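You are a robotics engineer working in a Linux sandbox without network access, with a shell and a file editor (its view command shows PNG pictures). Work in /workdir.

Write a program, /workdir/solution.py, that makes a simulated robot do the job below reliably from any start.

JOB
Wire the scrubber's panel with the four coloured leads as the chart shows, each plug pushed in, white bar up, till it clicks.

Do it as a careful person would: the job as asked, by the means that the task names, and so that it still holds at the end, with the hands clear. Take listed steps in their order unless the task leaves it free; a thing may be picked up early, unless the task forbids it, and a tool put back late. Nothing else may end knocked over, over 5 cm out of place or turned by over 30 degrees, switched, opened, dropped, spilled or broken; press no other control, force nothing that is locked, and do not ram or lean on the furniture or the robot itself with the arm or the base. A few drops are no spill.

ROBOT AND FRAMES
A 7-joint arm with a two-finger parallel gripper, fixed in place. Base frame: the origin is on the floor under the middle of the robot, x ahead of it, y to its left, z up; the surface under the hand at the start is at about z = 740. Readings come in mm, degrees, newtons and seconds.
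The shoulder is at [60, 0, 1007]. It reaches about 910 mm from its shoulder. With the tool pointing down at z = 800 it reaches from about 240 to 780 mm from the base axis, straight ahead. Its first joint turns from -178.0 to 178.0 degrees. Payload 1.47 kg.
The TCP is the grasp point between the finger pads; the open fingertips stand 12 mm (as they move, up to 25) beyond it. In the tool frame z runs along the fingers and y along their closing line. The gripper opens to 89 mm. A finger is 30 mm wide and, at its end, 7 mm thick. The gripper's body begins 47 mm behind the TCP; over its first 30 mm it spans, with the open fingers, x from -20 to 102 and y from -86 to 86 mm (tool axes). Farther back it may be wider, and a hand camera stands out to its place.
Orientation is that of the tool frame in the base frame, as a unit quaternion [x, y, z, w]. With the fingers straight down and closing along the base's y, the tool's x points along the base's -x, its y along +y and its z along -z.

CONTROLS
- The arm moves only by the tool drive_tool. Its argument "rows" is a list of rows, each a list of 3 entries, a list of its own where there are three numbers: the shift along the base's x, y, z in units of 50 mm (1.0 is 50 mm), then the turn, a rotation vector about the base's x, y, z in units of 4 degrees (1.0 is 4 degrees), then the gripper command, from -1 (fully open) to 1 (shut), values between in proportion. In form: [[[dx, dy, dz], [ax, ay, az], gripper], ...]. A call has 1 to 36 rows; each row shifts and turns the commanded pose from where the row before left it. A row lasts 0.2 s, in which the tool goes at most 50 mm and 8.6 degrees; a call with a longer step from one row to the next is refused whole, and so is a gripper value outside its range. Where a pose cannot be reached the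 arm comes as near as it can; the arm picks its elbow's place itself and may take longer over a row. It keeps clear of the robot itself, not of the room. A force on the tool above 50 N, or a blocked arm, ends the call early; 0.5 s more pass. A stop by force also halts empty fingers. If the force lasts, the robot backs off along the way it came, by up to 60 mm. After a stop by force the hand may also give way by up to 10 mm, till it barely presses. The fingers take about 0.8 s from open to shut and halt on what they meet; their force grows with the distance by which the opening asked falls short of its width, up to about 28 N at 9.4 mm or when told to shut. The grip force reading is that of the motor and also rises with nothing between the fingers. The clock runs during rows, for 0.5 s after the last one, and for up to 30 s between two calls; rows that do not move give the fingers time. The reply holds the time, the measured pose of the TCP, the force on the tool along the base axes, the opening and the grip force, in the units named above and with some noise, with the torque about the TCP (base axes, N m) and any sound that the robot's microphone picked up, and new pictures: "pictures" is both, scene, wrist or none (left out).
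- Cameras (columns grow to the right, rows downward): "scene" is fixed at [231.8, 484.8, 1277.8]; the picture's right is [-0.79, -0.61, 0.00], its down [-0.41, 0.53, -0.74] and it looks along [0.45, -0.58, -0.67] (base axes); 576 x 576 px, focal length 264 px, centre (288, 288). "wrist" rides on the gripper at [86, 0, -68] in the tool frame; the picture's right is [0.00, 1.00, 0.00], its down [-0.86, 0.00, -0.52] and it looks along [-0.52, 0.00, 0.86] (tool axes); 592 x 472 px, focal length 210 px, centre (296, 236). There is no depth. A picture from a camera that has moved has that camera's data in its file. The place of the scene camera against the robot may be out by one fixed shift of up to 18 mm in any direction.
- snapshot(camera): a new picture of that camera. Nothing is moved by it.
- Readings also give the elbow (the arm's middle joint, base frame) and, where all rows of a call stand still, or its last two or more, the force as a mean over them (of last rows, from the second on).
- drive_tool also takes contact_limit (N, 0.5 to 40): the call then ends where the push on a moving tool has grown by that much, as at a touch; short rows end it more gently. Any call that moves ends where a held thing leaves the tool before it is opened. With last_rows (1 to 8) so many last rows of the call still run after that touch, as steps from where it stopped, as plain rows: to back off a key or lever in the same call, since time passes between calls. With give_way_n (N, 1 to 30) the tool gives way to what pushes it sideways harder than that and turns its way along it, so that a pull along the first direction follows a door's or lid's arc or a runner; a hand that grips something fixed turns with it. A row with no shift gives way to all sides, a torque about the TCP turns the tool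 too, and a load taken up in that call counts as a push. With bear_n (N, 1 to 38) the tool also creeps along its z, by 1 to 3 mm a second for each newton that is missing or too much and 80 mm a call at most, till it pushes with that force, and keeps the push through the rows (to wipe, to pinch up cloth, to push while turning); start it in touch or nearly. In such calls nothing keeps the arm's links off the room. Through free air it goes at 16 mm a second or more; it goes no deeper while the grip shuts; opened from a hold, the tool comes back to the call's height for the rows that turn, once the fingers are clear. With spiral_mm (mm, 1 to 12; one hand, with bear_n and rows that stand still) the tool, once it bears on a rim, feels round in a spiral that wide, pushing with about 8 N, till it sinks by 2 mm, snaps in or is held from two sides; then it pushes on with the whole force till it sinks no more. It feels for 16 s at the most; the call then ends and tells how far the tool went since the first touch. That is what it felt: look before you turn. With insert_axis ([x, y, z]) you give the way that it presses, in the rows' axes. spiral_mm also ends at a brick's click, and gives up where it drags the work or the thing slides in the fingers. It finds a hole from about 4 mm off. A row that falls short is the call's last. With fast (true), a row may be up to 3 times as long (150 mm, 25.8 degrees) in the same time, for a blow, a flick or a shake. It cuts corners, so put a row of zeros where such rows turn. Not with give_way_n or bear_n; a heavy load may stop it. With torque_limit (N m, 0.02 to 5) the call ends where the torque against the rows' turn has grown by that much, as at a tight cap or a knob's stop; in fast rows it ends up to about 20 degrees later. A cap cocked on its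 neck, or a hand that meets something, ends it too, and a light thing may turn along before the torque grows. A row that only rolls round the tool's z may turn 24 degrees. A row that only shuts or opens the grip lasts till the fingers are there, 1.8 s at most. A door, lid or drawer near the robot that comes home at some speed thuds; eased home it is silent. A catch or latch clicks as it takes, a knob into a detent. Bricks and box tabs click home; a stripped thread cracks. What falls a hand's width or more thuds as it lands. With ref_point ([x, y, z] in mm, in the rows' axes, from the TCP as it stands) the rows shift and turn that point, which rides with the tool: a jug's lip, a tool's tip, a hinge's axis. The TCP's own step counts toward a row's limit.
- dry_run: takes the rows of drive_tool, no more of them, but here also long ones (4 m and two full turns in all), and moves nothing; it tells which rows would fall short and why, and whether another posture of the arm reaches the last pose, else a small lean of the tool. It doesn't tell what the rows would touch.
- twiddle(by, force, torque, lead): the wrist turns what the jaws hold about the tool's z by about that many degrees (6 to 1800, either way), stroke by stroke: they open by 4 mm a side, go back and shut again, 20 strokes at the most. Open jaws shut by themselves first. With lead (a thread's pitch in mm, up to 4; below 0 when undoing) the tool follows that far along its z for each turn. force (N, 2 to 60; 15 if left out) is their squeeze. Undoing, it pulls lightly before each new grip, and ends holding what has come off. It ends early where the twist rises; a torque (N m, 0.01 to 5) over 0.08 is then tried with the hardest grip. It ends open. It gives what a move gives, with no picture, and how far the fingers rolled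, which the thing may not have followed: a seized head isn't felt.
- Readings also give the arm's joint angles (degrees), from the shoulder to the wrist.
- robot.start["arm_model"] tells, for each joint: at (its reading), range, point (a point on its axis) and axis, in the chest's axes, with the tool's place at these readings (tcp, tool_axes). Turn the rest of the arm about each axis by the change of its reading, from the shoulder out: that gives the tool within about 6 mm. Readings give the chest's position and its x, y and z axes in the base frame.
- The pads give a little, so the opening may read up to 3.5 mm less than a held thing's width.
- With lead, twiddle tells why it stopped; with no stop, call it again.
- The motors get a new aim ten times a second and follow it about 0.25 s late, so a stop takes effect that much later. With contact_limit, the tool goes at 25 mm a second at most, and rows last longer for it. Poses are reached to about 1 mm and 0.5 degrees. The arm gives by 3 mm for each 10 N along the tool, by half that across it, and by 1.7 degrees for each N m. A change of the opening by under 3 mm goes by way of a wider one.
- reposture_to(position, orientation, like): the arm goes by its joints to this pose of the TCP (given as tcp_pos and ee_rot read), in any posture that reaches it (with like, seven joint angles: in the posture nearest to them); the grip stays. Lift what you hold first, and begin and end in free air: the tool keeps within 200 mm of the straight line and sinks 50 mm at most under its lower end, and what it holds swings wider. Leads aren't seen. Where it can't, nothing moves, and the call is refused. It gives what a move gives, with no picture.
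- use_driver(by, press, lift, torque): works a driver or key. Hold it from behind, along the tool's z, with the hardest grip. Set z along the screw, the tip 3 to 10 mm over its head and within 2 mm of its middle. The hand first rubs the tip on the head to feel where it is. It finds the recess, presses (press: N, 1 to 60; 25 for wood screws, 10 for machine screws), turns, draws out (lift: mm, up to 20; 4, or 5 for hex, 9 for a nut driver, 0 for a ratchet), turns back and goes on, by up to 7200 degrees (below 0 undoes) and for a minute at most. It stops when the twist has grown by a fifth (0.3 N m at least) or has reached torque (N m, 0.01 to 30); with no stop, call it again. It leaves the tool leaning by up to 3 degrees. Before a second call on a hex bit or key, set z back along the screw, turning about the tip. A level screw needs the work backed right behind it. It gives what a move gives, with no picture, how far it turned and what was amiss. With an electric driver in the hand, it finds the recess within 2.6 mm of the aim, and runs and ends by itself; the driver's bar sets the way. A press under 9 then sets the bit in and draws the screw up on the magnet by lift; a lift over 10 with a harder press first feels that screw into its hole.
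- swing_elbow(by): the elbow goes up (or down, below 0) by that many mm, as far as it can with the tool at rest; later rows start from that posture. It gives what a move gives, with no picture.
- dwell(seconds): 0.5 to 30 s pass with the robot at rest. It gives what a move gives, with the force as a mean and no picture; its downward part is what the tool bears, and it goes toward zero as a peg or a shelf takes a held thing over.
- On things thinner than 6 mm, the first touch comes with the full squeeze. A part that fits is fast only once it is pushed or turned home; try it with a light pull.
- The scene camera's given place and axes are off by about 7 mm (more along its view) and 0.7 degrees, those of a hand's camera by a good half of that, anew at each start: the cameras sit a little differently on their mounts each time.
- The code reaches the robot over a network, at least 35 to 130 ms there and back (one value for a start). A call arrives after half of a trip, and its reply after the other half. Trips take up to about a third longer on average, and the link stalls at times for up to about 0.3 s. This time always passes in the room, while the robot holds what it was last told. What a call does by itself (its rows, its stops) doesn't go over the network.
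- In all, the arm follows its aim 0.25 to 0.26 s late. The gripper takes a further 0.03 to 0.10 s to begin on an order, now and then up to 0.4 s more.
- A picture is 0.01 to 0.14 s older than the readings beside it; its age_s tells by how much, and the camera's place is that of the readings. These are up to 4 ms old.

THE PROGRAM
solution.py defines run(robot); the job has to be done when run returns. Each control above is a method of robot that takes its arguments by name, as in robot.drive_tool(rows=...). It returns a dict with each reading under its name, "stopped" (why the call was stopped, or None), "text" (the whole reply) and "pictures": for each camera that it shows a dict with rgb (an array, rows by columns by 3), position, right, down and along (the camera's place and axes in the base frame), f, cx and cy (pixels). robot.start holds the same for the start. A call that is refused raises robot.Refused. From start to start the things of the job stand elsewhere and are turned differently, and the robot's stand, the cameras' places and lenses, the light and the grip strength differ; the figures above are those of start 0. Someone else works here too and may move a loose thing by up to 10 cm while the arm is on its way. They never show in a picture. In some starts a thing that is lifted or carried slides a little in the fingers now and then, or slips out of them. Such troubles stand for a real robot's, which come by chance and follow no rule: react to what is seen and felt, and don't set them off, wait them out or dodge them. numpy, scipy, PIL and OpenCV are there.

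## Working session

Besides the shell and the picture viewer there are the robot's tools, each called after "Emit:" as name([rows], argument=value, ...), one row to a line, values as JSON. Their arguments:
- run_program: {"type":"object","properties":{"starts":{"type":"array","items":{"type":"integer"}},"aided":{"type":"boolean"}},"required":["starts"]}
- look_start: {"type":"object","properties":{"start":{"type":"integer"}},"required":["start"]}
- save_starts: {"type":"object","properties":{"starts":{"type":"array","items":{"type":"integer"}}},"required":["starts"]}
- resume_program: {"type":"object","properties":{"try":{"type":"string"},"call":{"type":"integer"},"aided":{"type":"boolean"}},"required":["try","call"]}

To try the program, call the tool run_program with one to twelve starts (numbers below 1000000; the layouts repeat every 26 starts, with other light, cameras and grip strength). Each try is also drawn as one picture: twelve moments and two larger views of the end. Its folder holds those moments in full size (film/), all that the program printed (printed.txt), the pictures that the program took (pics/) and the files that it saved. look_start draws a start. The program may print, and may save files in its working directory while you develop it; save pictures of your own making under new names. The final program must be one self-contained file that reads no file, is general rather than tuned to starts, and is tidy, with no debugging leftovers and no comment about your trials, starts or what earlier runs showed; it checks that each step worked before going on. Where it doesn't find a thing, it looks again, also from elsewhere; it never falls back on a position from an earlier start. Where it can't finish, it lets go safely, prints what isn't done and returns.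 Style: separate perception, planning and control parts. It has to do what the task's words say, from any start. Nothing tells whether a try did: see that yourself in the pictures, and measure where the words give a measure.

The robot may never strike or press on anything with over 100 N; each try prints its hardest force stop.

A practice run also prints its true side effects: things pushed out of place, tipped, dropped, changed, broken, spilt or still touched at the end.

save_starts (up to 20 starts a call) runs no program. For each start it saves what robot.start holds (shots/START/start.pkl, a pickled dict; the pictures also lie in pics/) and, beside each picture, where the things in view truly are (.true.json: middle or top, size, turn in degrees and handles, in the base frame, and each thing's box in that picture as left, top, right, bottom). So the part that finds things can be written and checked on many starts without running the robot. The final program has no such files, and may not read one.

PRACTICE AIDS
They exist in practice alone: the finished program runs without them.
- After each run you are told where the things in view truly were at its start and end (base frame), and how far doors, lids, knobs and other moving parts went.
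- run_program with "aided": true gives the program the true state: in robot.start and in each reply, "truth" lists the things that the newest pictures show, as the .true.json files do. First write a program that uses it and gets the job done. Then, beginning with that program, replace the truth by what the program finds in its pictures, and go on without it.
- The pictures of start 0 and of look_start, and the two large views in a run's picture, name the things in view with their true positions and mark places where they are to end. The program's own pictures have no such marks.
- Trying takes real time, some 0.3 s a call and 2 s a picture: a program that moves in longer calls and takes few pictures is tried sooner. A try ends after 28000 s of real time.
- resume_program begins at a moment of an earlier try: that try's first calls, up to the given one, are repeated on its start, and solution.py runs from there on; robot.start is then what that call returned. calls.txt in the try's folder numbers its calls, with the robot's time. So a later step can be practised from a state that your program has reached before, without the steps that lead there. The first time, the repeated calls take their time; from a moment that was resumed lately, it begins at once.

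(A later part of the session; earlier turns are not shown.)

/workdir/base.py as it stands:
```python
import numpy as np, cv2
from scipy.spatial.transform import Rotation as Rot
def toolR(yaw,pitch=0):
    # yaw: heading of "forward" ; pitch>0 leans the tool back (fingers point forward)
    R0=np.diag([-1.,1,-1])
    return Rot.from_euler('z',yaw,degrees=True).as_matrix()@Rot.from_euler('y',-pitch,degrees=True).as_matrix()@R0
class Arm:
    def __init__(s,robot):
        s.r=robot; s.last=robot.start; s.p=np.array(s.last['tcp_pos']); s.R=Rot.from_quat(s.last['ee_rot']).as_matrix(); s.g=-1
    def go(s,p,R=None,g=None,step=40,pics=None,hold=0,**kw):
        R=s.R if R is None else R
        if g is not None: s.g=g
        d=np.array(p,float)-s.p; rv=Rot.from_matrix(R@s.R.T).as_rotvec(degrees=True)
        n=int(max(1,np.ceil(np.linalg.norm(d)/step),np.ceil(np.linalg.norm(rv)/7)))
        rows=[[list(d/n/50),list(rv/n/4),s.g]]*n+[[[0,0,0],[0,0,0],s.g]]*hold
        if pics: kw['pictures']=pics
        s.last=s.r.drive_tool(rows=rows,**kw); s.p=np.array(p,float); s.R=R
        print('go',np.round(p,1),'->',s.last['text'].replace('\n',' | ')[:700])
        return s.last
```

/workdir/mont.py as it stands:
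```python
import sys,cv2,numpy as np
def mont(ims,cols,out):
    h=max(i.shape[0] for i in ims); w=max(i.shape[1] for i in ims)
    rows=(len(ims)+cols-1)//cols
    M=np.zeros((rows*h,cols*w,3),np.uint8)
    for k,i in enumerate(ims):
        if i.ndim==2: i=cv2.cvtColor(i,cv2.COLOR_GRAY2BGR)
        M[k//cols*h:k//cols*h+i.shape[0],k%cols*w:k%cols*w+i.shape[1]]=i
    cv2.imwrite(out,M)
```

View /workdir/v/a.png

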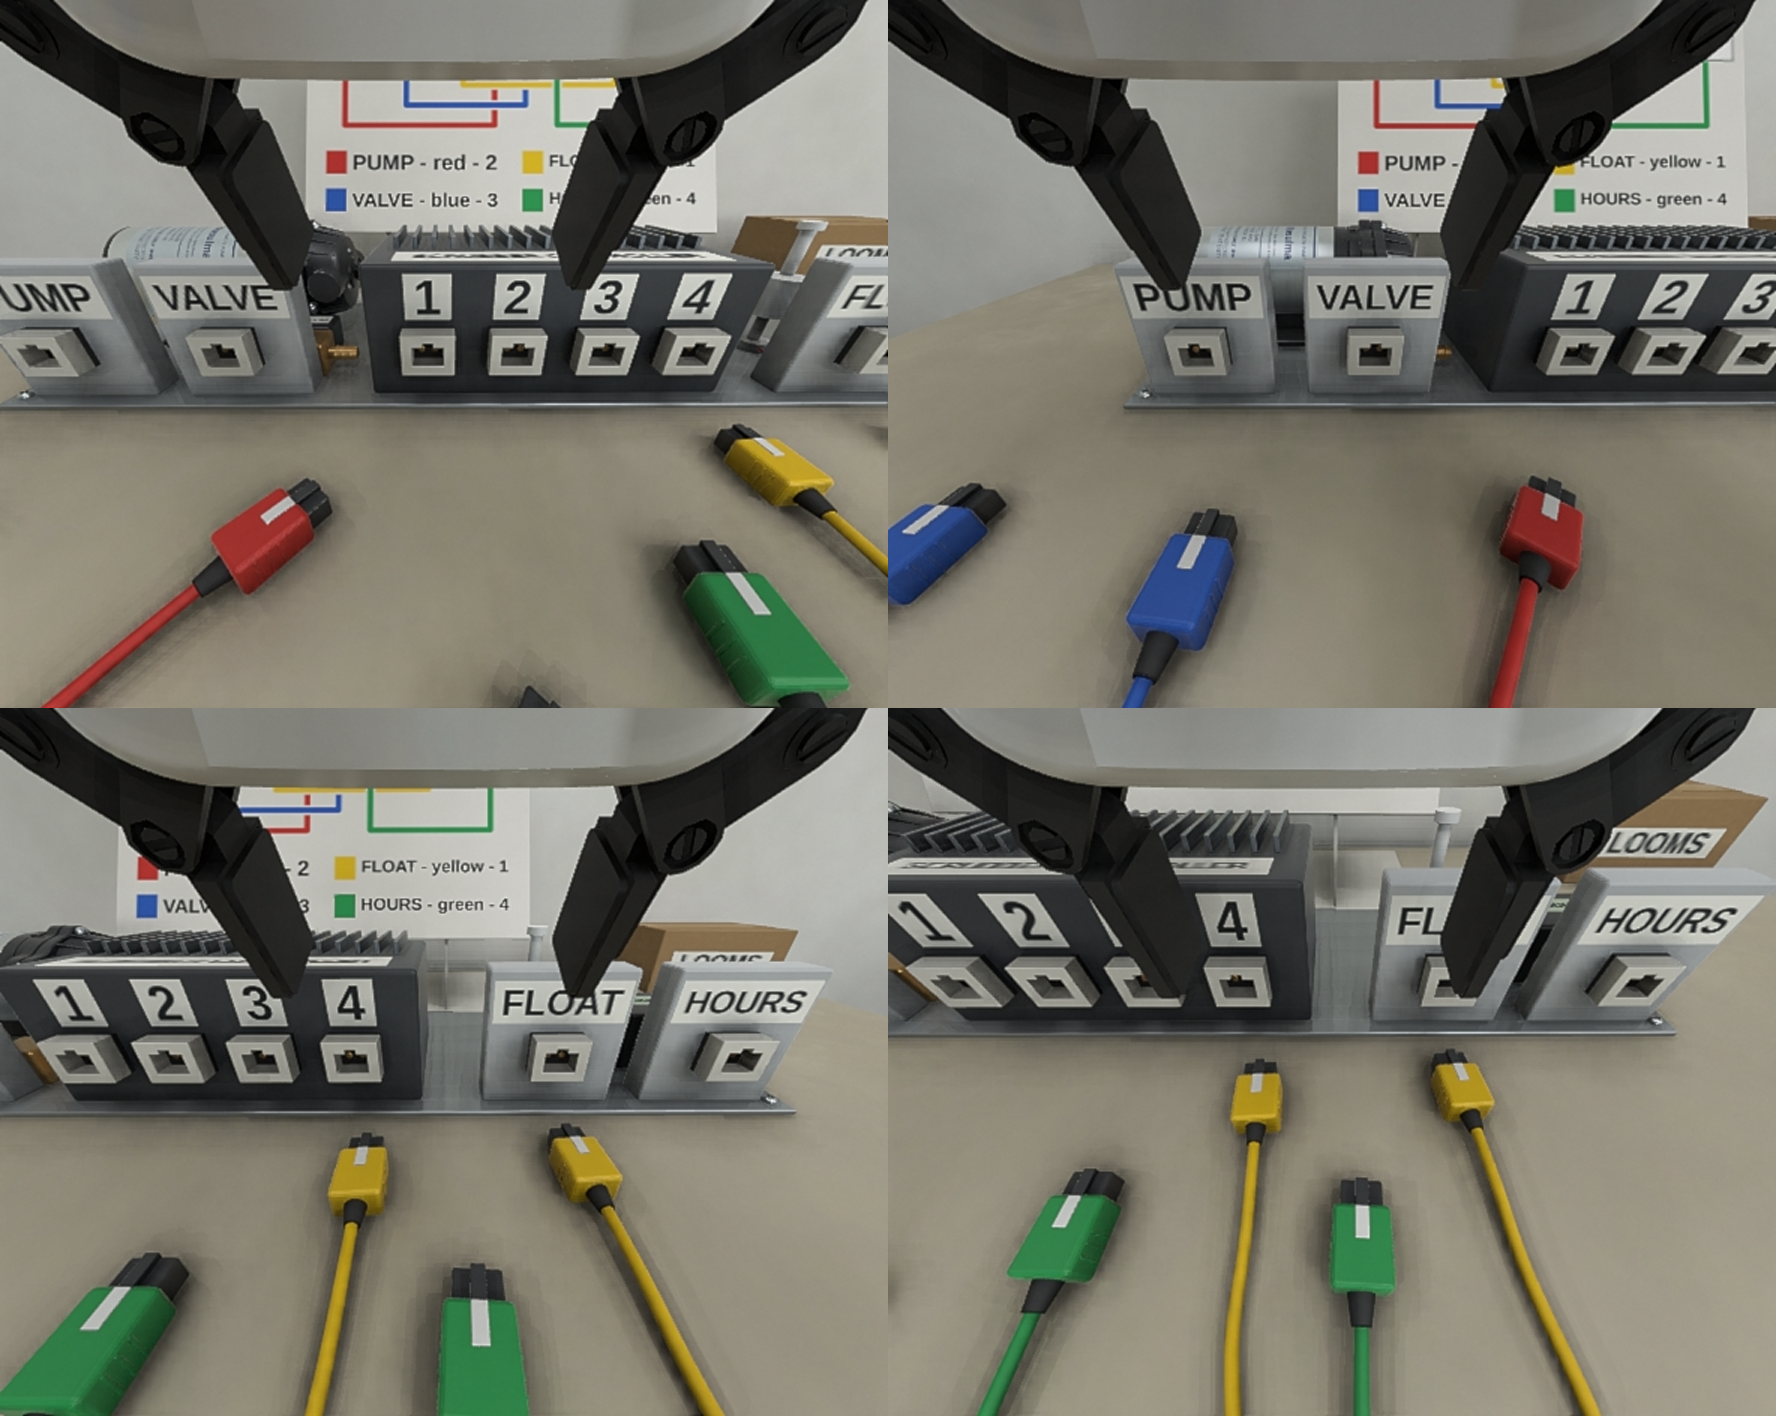

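View /workdir/v/b.png

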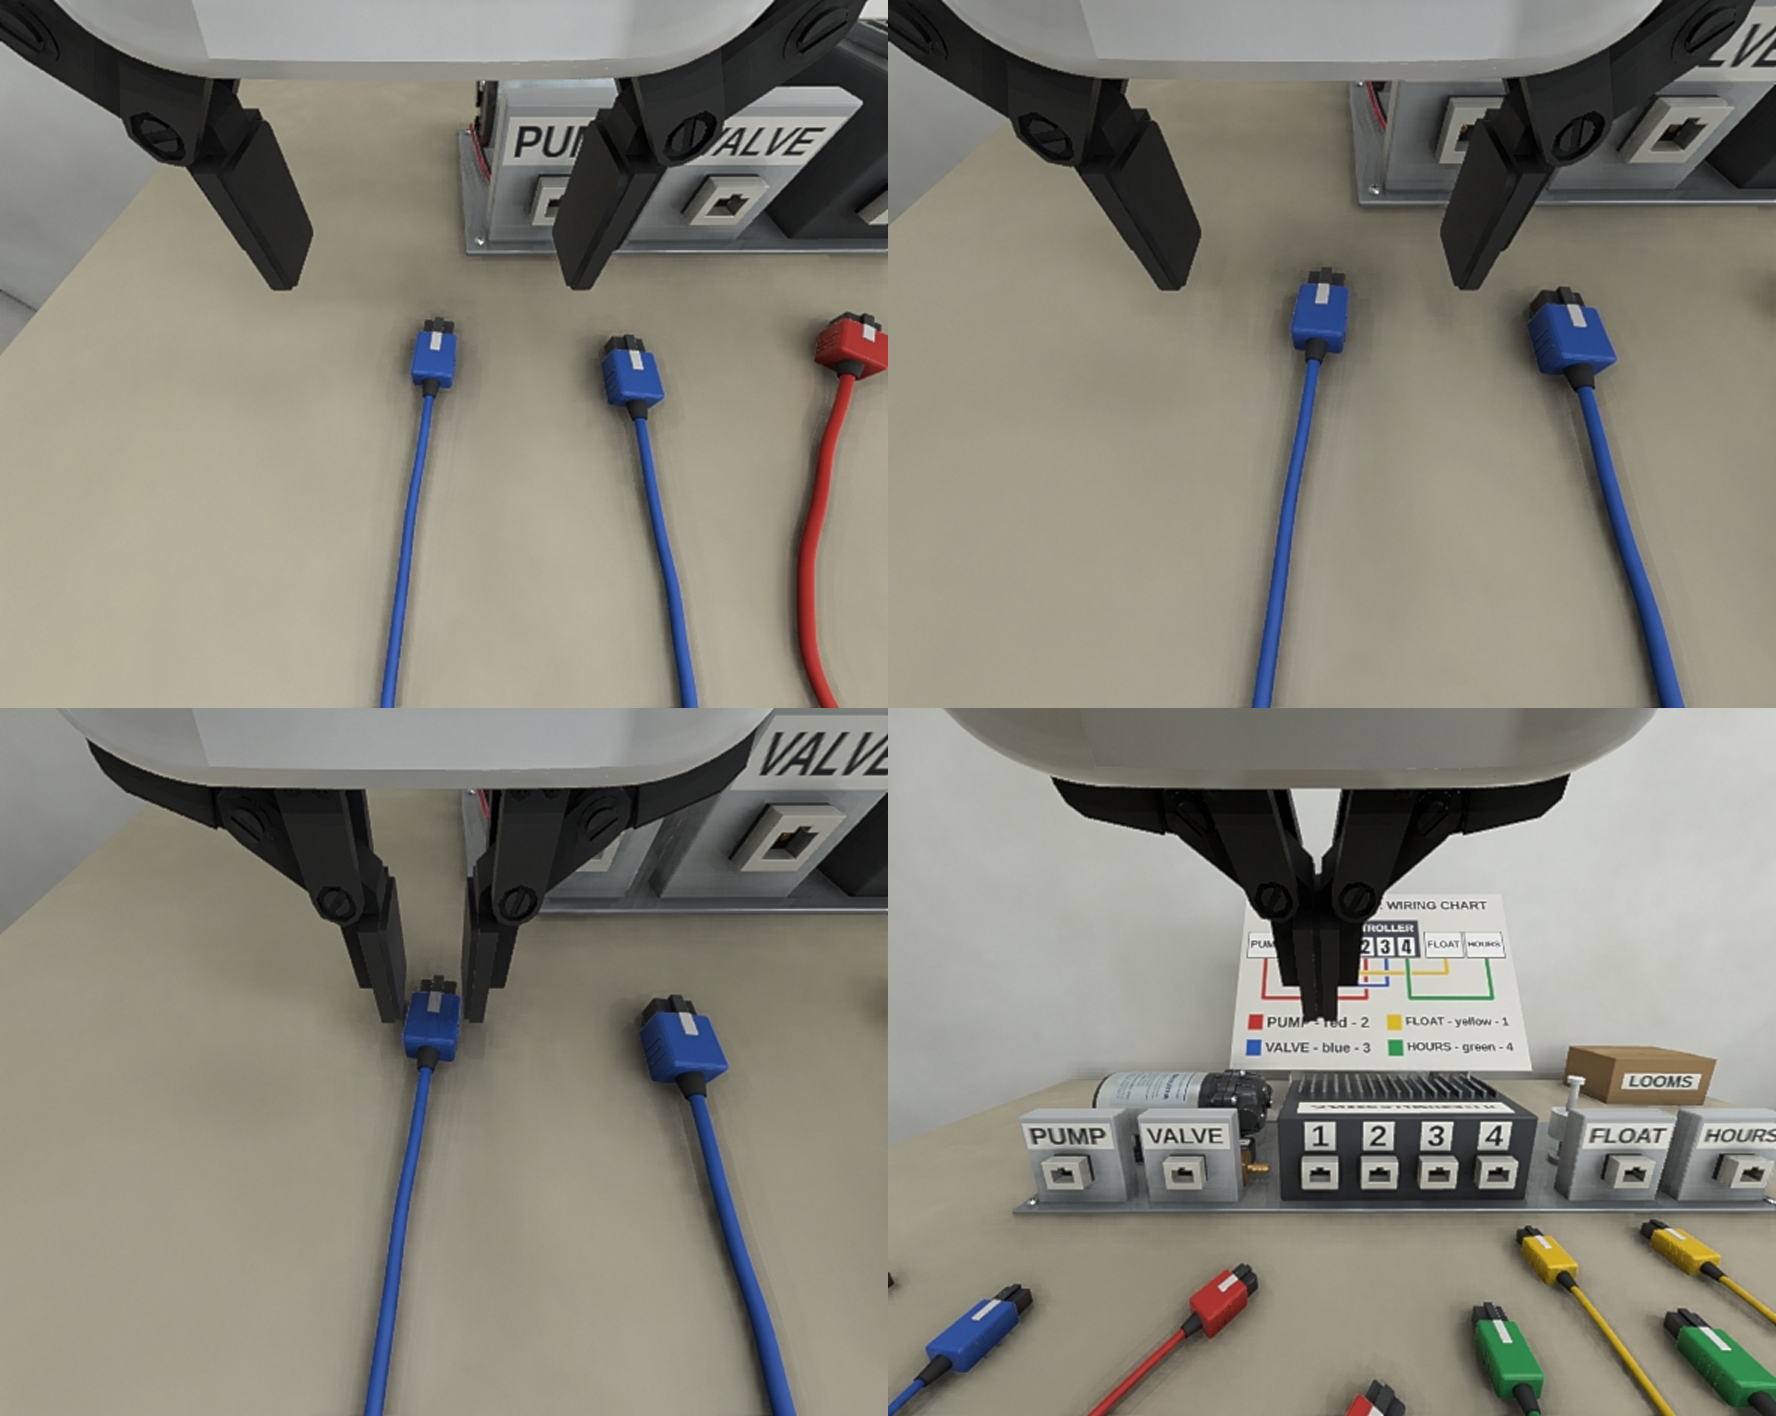

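```bash
cd /workdir; sed -i "s/\[:700\]/[:260]/" base.py; cat base.py > solution.py; cat >> solution.py <<'E'
def run(robot):
    a=Arm(robot)
    a.go([520,20,950],toolR(0,20),hold=1)
    for y,yaw,pitch,x,z in [(215,0,25,560,835),(130,0,25,560,835),(20,0,25,560,835),(-45,0,25,560,835),(-110,0,25,560,835),(-220,0,25,560,835),(-290,0,25,560,835),
        (-220,30,15,540,850),(-100,30,15,540,850),(-20,-30,15,540,850),(150,-30,15,540,850),(-45,0,0,560,880),(-45,0,35,480,870)]:
        a.go([x,y,z],toolR(yaw,pitch),pics='wrist',hold=2)
    a.go([489,316,850],toolR(0,0),hold=1)
    for yaw,pitch,x,y,z in [(0,0,545,316,775),(-45,0,530,275,775),(45,0,530,355,775),(-90,0,490,265,790),(0,15,530,316,765)]:
        a.go([x,y,800],toolR(yaw,pitch))
        a.go([x,y,z],toolR(yaw,pitch),pics='wrist',hold=2)
    a.go([489,316,850],toolR(0,0),hold=1)
E
```

```text
(no output)
```

Emit:
run_program(starts=[0])

```text
start 0: the program ran to its end; ended at 49 s after 26 calls; force stops 1, the hardest at 58 N; side effects: none; picture: runs/004_start0/film.png
truly, at the start (base frame, mm): red lead middle [372.0, 116.0, 743.0]; red plug middle [494.0, 84.0, 748.0], turned 145.0 degrees; red plug middle [429.0, 3.0, 748.0], turned 146.0 degrees; blue lead middle [369.0, 279.0, 743.0]; blue plug middle [489.0, 316.0, 748.0], turned 173.0 degrees; blue plug middle [477.0, 213.0, 748.0], turned 178.0 degrees; yellow lead middle [413.0, -197.0, 743.0]; yellow plug middle [524.0, -138.0, 748.0], turned -179.0 degrees; yellow plug middle [531.0, -241.0, 748.0], turned 180.0 degrees; green lead middle [347.0, -126.0, 745.0]; green plug middle [464.0, -76.0, 748.0], turned -66.0 degrees; green plug middle [460.0, -185.0, 748.0], turned 177.0 degrees
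truly, at the end (base frame, mm): red lead middle [372.0, 116.0, 743.0]; red plug middle [494.0, 84.0, 748.0], turned 145.0 degrees; red plug middle [429.0, 3.0, 748.0], turned 146.0 degrees; blue lead middle [369.0, 279.0, 743.0]; blue plug middle [489.0, 316.0, 748.0], turned 173.0 degrees; blue plug middle [477.0, 213.0, 748.0], turned 178.0 degrees; yellow lead middle [413.0, -197.0, 743.0]; yellow plug middle [524.0, -138.0, 748.0], turned -179.0 degrees; yellow plug middle [531.0, -241.0, 748.0], turned 180.0 degrees; green lead middle [347.0, -126.0, 745.0]; green plug middle [464.0, -76.0, 748.0], turned -66.0 degrees; green plug middle [460.0, -185.0, 748.0], turned 177.0 degrees
1.5 | tcp_pos: [550.8, 259.8, 771.8] | ee_rot: [0.366, 0.927, -0.073, 0.039] | contact_force: [2.4, 2.9, -3.0] | torque: [0.0, 0.04, 0.08] | finger_gap: 89.1 | grip_force: 0.3 | joint angles: [155.5, -79.3, -95.9, 97.7, -84.0, 91.5, -64.7] | elbow: [3
go [530 275 775] -> time_s: 32.8 | tcp_pos: [552.6, 262.5, 757.6] | ee_rot: [0.37, 0.926, -0.059, 0.046] | contact_force: [2.5, 3.8, 10.6] | mean force: [3.27, 4.26, 11.25] | torque: [0.44, -0.35, 0.04] | finger_gap: 89.9 | grip_force: 2.4 | joint angles: [154.9, -80.3, -97.1, 98
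go [530 355 800] -> time_s: 36.0 | tcp_pos: [551.6, 339.8, 772.8] | ee_rot: [-0.389, 0.917, -0.025, 0.084] | contact_force: [-0.2, 2.2, 1.0] | torque: [-0.16, -0.09, 0.11] | finger_gap: 89.3 | grip_force: 0.1 | joint angles: [158.5, -81.8, -95.6, 100.4, -92.6, 80.0, -146.5] | elb
go [530 355 775] -> time_s: 37.2 | tcp_pos: [548.4, 344.5, 756.6] | ee_rot: [-0.396, 0.915, -0.02, 0.079] | contact_force: [-5.5, 5.3, 13.2] | mean force: [-5.13, 5.63, 12.94] | torque: [-0.16, 0.26, 0.01] | finger_gap: 89.8 | grip_force: 2.3 | joint angles: [159.4, -83.0, -97.1,
go [490 265 800] -> time_s: 41.8 | tcp_pos: [505.3, 268.2, 773.1] | ee_rot: [0.659, 0.745, -0.098, 0.015] | contact_force: [7.2, 36.2, -6.9] | torque: [-1.57, 0.94, 2.93] | finger_gap: 88.8 | grip_force: 0.2 | joint angles: [155.7, -78.6, -95.6, 99.6, -76.4, 93.5, -23.0] | elbow:
go [490 265 790] -> time_s: 43.0 | tcp_pos: [506.3, 268.2, 770.2] | ee_rot: [0.66, 0.746, -0.085, 0.025] | contact_force: [4.1, 32.7, 5.1] | mean force: [4.48, 32.45, 5.24] | torque: [-1.41, -0.02, 2.65] | finger_gap: 88.8 | grip_force: 0.2 | joint angles: [155.0, -78.5, -95.9, 1
go [530 316 800] -> time_s: 46.3 | tcp_pos: [550.8, 300.1, 770.8] | ee_rot: [-0.004, 0.979, -0.054, 0.195] | contact_force: [-0.3, 0.4, 0.0] | torque: [-0.02, -0.02, 0.01] | finger_gap: 88.8 | grip_force: 0.0 | joint angles: [154.9, -74.6, -99.9, 111.4, -102.3, 80.1, -91.9] | elb
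go [530 316 765] -> time_s: 47.5 | tcp_pos: [553.4, 310.8, 755.0] | ee_rot: [-0.003, 0.979, -0.032, 0.201] | contact_force: [2.3, 7.1, 24.3] | mean force: [1.43, 7.16, 24.08] | torque: [0.73, 0.2, -0.06] | finger_gap: 88.8 | grip_force: 0.1 | joint angles: [155.4, -76.3, -101.7, 
go [489 316 850] -> time_s: 48.9 | tcp_pos: [509.9, 299.3, 820.0] | ee_rot: [-0.012, 0.996, -0.052, 0.064] | contact_force: [1.1, -0.4, -0.3] | torque: [0.01, 0.02, -0.01] | finger_gap: 88.8 | grip_force: 0.1 | joint angles: [154.1, -74.3, -91.3, 107.6, -83.7, 88.8, -100.1] | elb
```

```bash
cd /workdir; cut -c1-200 runs/004_start0/printed.txt | head -18; ls runs/004_start0/pics | grep png | tr '\n' ' '; python3 -c "
from mont import *
import glob
f=lambda p: cv2.imread(p)[::-1,::-1]
L=sorted(glob.glob('runs/004_start0/pics/*wrist.png'))[1:]
mont([cv2.resize(f(p),None,fx=.7,fy=.7,interpolation=cv2.INTER_AREA) for p in L[:16]],4,'v/a.png')
"
```

```text
go [520  20 950] -> time_s: 1.8 | tcp_pos: [521.0, 18.0, 951.4] | ee_rot: [-0.001, 0.985, 0.0, 0.172] | contact_force: [-0.4, 0.0, -0.2] | torque: [0.04, 0.0, 0.0] | finger_gap: 88.7 | grip_force: 0.0
go [560 215 835] -> time_s: 4.0 | tcp_pos: [560.4, 213.2, 836.4] | ee_rot: [-0.001, 0.977, 0.0, 0.216] | contact_force: [0.9, -0.3, -0.3] | mean force: [0.49, 0.36, -0.06] | torque: [0.0, 0.0, 0.04] |
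go [560 130 835] -> time_s: 5.7 | tcp_pos: [559.6, 130.9, 835.8] | ee_rot: [0.0, 0.976, -0.001, 0.216] | contact_force: [0.4, -0.3, 0.0] | mean force: [-0.27, 0.03, 0.08] | torque: [0.01, 0.01, -0.01]
go [560  20 835] -> time_s: 7.3 | tcp_pos: [559.0, 18.9, 834.9] | ee_rot: [0.0, 0.976, -0.001, 0.216] | contact_force: [-0.1, -0.2, -0.4] | mean force: [-0.04, -0.43, -0.14] | torque: [-0.02, -0.02, 0
go [560 -45 835] -> time_s: 8.7 | tcp_pos: [559.8, -47.0, 834.4] | ee_rot: [0.0, 0.976, -0.001, 0.216] | contact_force: [0.1, -0.8, -0.3] | mean force: [-0.17, -0.5, -0.03] | torque: [0.0, -0.02, 0.0]
go [ 560 -110  835] -> time_s: 10.1 | tcp_pos: [559.6, -110.2, 834.6] | ee_rot: [0.0, 0.976, -0.001, 0.216] | contact_force: [-0.2, 0.7, 0.6] | mean force: [0.02, -0.15, -0.05] | torque: [-0.02, -0.01
go [ 560 -220  835] -> time_s: 11.8 | tcp_pos: [561.0, -222.4, 834.8] | ee_rot: [0.0, 0.976, -0.001, 0.216] | contact_force: [0.8, 0.1, 0.0] | mean force: [-0.08, -0.26, 0.18] | torque: [0.01, -0.03, 
go [ 560 -290  835] -> time_s: 13.2 | tcp_pos: [560.3, -292.2, 835.1] | ee_rot: [0.0, 0.976, -0.001, 0.216] | contact_force: [-0.1, 0.1, 0.3] | mean force: [0.09, -0.26, -0.19] | torque: [0.03, 0.0, -
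go [ 540 -220  850] -> time_s: 14.2 | tcp_pos: [554.8, -271.9, 839.1] | ee_rot: [-0.068, 0.978, 0.011, 0.195] | contact_force: [-0.2, 0.5, 0.6] | torque: [-0.03, -0.02, -0.01] | finger_gap: 88.7 | gri
go [ 540 -100  850] -> time_s: 15.9 | tcp_pos: [554.6, -149.8, 839.0] | ee_rot: [-0.067, 0.979, 0.01, 0.194] | contact_force: [0.9, 0.0, 0.4] | mean force: [0.15, 0.74, 0.26] | torque: [0.0, 0.0, -0.0
go [540 -20 850] -> time_s: 18.7 | tcp_pos: [556.3, -71.0, 840.3] | ee_rot: [0.431, 0.881, -0.089, 0.173] | contact_force: [-0.1, 0.0, 2.2] | mean force: [-0.26, -0.23, 2.25] | torque: [0.09, -0.09, 0
go [540 150 850] -> time_s: 20.7 | tcp_pos: [555.4, 98.3, 840.0] | ee_rot: [0.43, 0.882, -0.089, 0.173] | contact_force: [-1.2, 0.5, 2.1] | mean force: [-1.33, 1.21, 1.29] | torque: [0.05, -0.02, 0.05
go [560 -45 880] -> time_s: 22.8 | tcp_pos: [574.3, -97.2, 868.6] | ee_rot: [0.181, 0.98, -0.063, 0.062] | contact_force: [-0.1, 0.4, -0.5] | mean force: [-0.05, 0.01, 0.27] | torque: [-0.01, 0.0, 0.0
go [480 -45 870] -> time_s: 24.8 | tcp_pos: [496.2, -97.0, 858.6] | ee_rot: [0.192, 0.915, -0.009, 0.354] | contact_force: [-0.1, 0.3, 0.2] | mean force: [0.09, 0.17, 0.53] | torque: [0.03, -0.01, 0.0
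go [489 316 850] -> time_s: 27.6 | tcp_pos: [504.2, 263.8, 838.6] | ee_rot: [0.182, 0.979, -0.066, 0.06] | contact_force: [0.0, 0.1, 0.4] | torque: [0.02, -0.03, 0.01] | finger_gap: 89.1 | grip_force:
go [545 316 800] -> time_s: 28.7 | tcp_pos: [562.1, 263.0, 789.1] | ee_rot: [0.182, 0.979, -0.066, 0.06] | contact_force: [0.7, 0.7, 0.7] | torque: [-0.03, 0.0, 0.0] | finger_gap: 89.1 | grip_force: 0
go [545 316 775] -> time_s: 29.9 | tcp_pos: [562.0, 262.3, 763.6] | ee_rot: [0.182, 0.979, -0.065, 0.062] | contact_force: [0.4, 0.1, 0.2] | mean force: [0.14, -0.01, -0.12] | torque: [0.0, -0.03, 0.0
go [530 275 800] -> time_s: 31.5 | tcp_pos: [550.8, 259.8, 771.8] | ee_rot: [0.366, 0.927, -0.073, 0.039] | contact_force: [2.4, 2.9, -3.0] | torque: [0.0, 0.04, 0.08] | finger_gap: 89.1 | grip_force:
000_scene.png 000_wrist.png 002_wrist.png 003_wrist.png 005_wrist.png 006_wrist.png 007_wrist.png 008_wrist.png 010_wrist.png 011_wrist.png 012_wrist.png 013_wrist.png 015_wrist.png 016_wrist.png 017_wrist.png 021_wrist.png 024_wrist.png 027_wrist.png 030_wrist.png 032_wrist.png 
```

View /workdir/v/a.png

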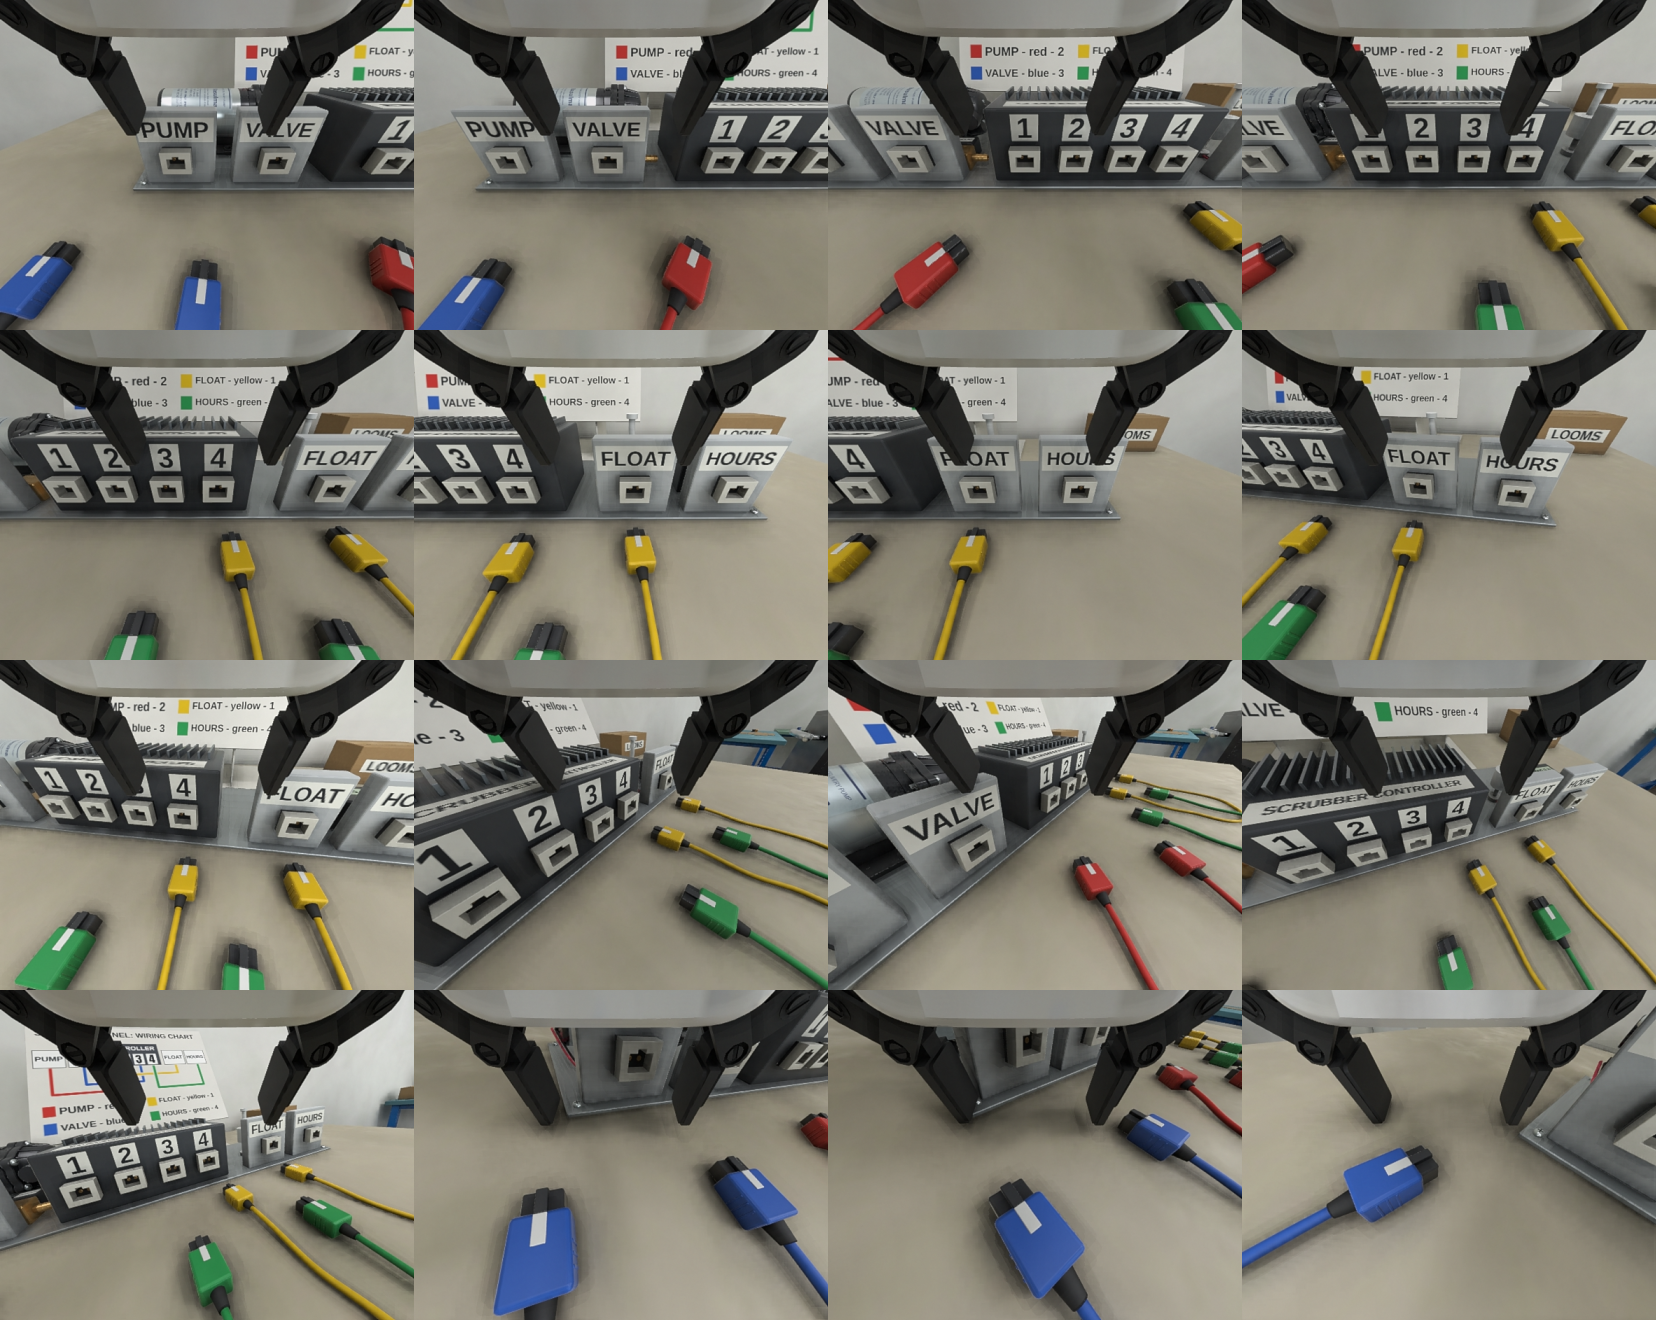

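```bash
cd /workdir; cat > tools.py <<'E'
import json,cv2,glob,numpy as np
from scipy.spatial.transform import Rotation as Rot
def loadpic(p):
    d=json.load(open(p[:-4]+'.json')); d={k:(np.array(v,float) if isinstance(v,list) else v) for k,v in d.items()}
    d['rgb']=cv2.imread(p)[:,:,::-1].copy(); d['path']=p; return d
def camR(d):
    R=np.stack([d['right'],d['down'],d['along']],1); u,_,vt=np.linalg.svd(R); return u@vt
E
cat > ba.py <<'E'
from tools import *
from scipy.optimize import least_squares
import pickle
L=sorted(glob.glob('runs/004_start0/pics/*wrist.png'))[:14]+sorted(glob.glob('runs/003_start0/pics/*wrist.png'))[1:9]+['runs/003_start0/pics/014_wrist.png']
P=[loadpic(p) for p in L]
sift=cv2.SIFT_create(contrastThreshold=0.02)
K=[]
for d in P:
    g=cv2.resize(cv2.cvtColor(d['rgb'],cv2.COLOR_RGB2GRAY),None,fx=2,fy=2,interpolation=cv2.INTER_CUBIC)
    k,de=sift.detectAndCompute(g,None); K.append((np.array([(np.array(q.pt)-0.25+.5)/2 for q in k]),de))  # continuous px coordinates (pixel i spans i..i+1)
bf=cv2.BFMatcher()
M=[]
for i in range(len(P)):
    for j in range(i+1,len(P)):
        if np.linalg.norm(P[i]['position']-P[j]['position'])<30: continue
        for a,b in bf.knnMatch(K[i][1],K[j][1],k=2):
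            if a.distance<0.65*b.distance:
                p,q=K[i][0][a.queryIdx],K[j][0][a.trainIdx]
                if np.linalg.norm(p-q)>4: M.append((i,j,*p,*q))
M=np.array(M); I=M[:,0].astype(int); J=M[:,1].astype(int)
Rs=np.array([camR(d) for d in P]); Ts=np.array([d['position'] for d in P])
def res(x,m):
    R=Rs@Rot.from_rotvec(x[:3],degrees=True).as_matrix(); T=Ts+Rs@x[3:6]; f=210.1+x[6]
    def ray(i,uv):
        n=(uv-[296,236])/f; n=n*(1+x[7]*(n**2).sum(1,keepdims=True))
        return np.einsum('nij,nj->ni',R[i],np.c_[n,np.ones(len(n))])
    a=ray(I[m],M[m,2:4]); b=ray(J[m],M[m,4:6]); t=T[J[m]]-T[I[m]]
    n=np.cross(t,a); n2=np.cross(t,b)
    e=(n*b).sum(1)
    ga=np.einsum('nji,nj->ni',R[J[m]],n)[:,:2]; gb=np.einsum('nji,nj->ni',R[I[m]],n2)[:,:2]
    return f*e/np.sqrt((ga**2).sum(1)+(gb**2).sum(1))
x=np.zeros(8); m=np.ones(len(M),bool)
for th in (4,2,1):
    m=np.abs(res(x,np.ones(len(M),bool)))<th
    r=least_squares(res,x,args=(m,),loss='cauchy',f_scale=0.3); x=r.x
    print(m.sum(),len(M),x.round(3),np.median(np.abs(r.fun)))
print(np.sqrt(np.diag(np.linalg.inv(r.jac.T@r.jac)))*0.3)
np.save('cal0.npy',x)
E
python3 ba.py
```

```text
12741 23961 [-0.233 -0.165  0.16  -3.522 -0.304  1.365 -0.199  0.   ] 0.1450740596697376
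11971 23961 [-0.232 -0.167  0.162 -3.565 -0.297  1.389 -0.21   0.   ] 0.1320783235270665
11244 23961 [-0.233 -0.17   0.163 -3.56  -0.283  1.381 -0.208  0.   ] 0.12057243697141404
[8.57842452e-03 7.47833417e-03 4.91059811e-03 8.51214133e-02
 9.89759865e-02 8.65230038e-02 6.54576572e-02 7.66064486e-05]
```

```bash
cd /workdir; cat >> tools.py <<'E'
class Cam:
    def __init__(s,d,x=np.zeros(8)):
        R=camR(d); s.R=R@Rot.from_rotvec(x[:3],degrees=True).as_matrix(); s.T=d['position']+R@x[3:6]; s.f=d['f']+x[6]; s.c=np.array([d['cx'],d['cy']])-0.5; s.rgb=d['rgb']
    def proj(s,P):
        q=(np.asarray(P,float)-s.T)@s.R; return q[...,:2]/q[...,2:]*s.f+s.c
    def ray(s,uv):
        n=(np.asarray(uv,float)-s.c)/s.f; return np.concatenate([n,np.ones(n.shape[:-1]+(1,))],-1)@s.R.T
    def rect(s,o,u,v,w,h,sc):
        a,b=np.meshgrid(np.arange(int(w*sc))/sc,np.arange(int(h*sc))/sc)
        p=s.proj(np.array(o)+a[...,None]*np.array(u)+b[...,None]*np.array(v)).astype(np.float32)
        return cv2.remap(s.rgb,p[...,0],p[...,1],cv2.INTER_CUBIC)
E
cat >> ba.py <<'E'
C=[Cam(d,x) for d in P]
m=np.abs(res(x,np.ones(len(M),bool)))<0.3
pts=[]
for i,j,a,b,c,d in M[m]:
    A,B=C[int(i)],C[int(j)]; r1=A.ray([a-.5,b-.5]); r2=B.ray([c-.5,d-.5])
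    if np.degrees(np.arccos(r1@r2/np.linalg.norm(r1)/np.linalg.norm(r2)))<15: continue
    t=np.linalg.lstsq(np.c_[r1,-r2],B.T-A.T,rcond=None)[0]; pts.append(A.T+t[0]*r1)
pts=np.array(pts); np.save('pts0.npy',pts)
q=pts[(pts[:,0]>560)&(pts[:,0]<640)&(pts[:,2]>735)&(pts[:,2]<850)]
im=np.full((500+800,1700,3),255,np.uint8)
for p in q:
    cv2.circle(im,(int((260-p[1])*2.7),int((640-p[0])*10)),1,(0,0,0),-1)
    cv2.circle(im,(int((260-p[1])*2.7),800+int((850-p[2])*4)),1,(0,0,200),-1)
for X in range(560,641,10): cv2.putText(im,str(X),(0,int((640-X)*10)),0,.5,(255,0,0)); cv2.line(im,(0,(640-X)*10),(1700,(640-X)*10),(255,200,200))
cv2.imwrite('v/a.png',cv2.resize(im,None,fx=.7,fy=.7,interpolation=cv2.INTER_AREA))
lab=q[(q[:,2]>795)&(q[:,2]<815)&(abs(q[:,0]-np.median(q[:,0]))<8)]
for it in range(4):
    c=np.polyfit(lab[:,1],lab[:,0],1); e=lab[:,0]-np.polyval(c,lab[:,1]); lab=lab[abs(e)<2*e.std()]
print(c,e.std(),len(lab))
E
python3 ba.py
```

```text
12741 23961 [-0.233 -0.165  0.16  -3.522 -0.304  1.365 -0.199  0.   ] 0.1450740596697376
11971 23961 [-0.232 -0.167  0.162 -3.565 -0.297  1.389 -0.21   0.   ] 0.1320783235270665
11244 23961 [-0.233 -0.17   0.163 -3.56  -0.283  1.381 -0.208  0.   ] 0.12057243697141404
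[8.57842452e-03 7.47833417e-03 4.91059811e-03 8.51214133e-02
 9.89759865e-02 8.65230038e-02 6.54576572e-02 7.66064486e-05]
[7.67867480e-04 5.87980839e+02] 0.4320369760073309 408
```

View /workdir/v/a.png

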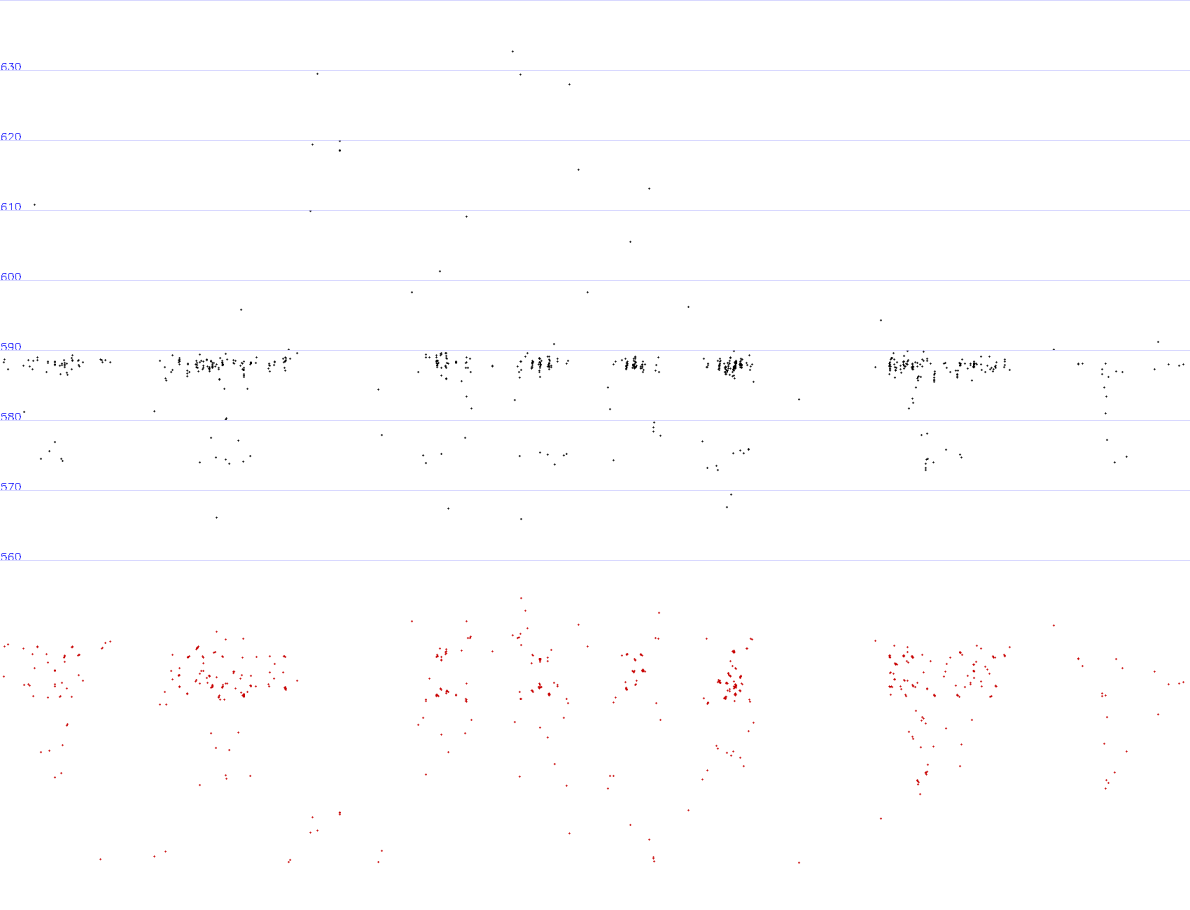

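```bash
cd /workdir; cat > rect.py <<'E'
from tools import *
from mont import mont
x=np.load('cal0.npy')
L=sorted(glob.glob('runs/004_start0/pics/*wrist.png'))[1:10]+sorted(glob.glob('runs/003_start0/pics/*wrist.png'))[2:7]+['runs/003_start0/pics/014_wrist.png']
C=[Cam(loadpic(p),x) for p in L]
def med(X,y0,z0,w,h,sc,rng=110):
    S=[];
    for c in C:
        r=c.rect([X,y0,z0],[0,-1,0],[0,0,-1],w,h,sc).astype(np.float32)
        yy=y0-np.arange(r.shape[1])/sc
        r[:,abs(yy-c.T[1])>rng]=np.nan; S.append(r)
    return np.nan_to_num(np.nanmedian(S,0)).astype(np.uint8)[:,:,::-1].copy()
def grid(im,y0,z0,sc,st):
    for y in range(-500,500,st):
        c=int((y0-y)*sc)
        if 0<=c<im.shape[1]: cv2.line(im,(c,0),(c,8),(0,0,255)); cv2.putText(im,str(y),(c-10,20),0,.4,(0,0,255))
    for z in range(700,900,st//2):
        c=int((z0-z)*sc)
        if 0<=c<im.shape[0]: cv2.line(im,(0,c),(8,c),(0,0,255)); cv2.putText(im,str(z),(10,c+4),0,.4,(0,0,255))
    return im
a=grid(med(588,290,850,320,115,5),290,850,5,20); b=grid(med(588,-30,850,320,115,5),-30,850,5,20)
c=np.hstack([grid(med(574.5,y0,795,44,44,12,70),y0,795,12,10) for y0 in (170,52,-196)])
mont([a,b,c],1,'v/a.png')
E
python3 rect.py 2>/dev/null
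```

```text
(no output)
```

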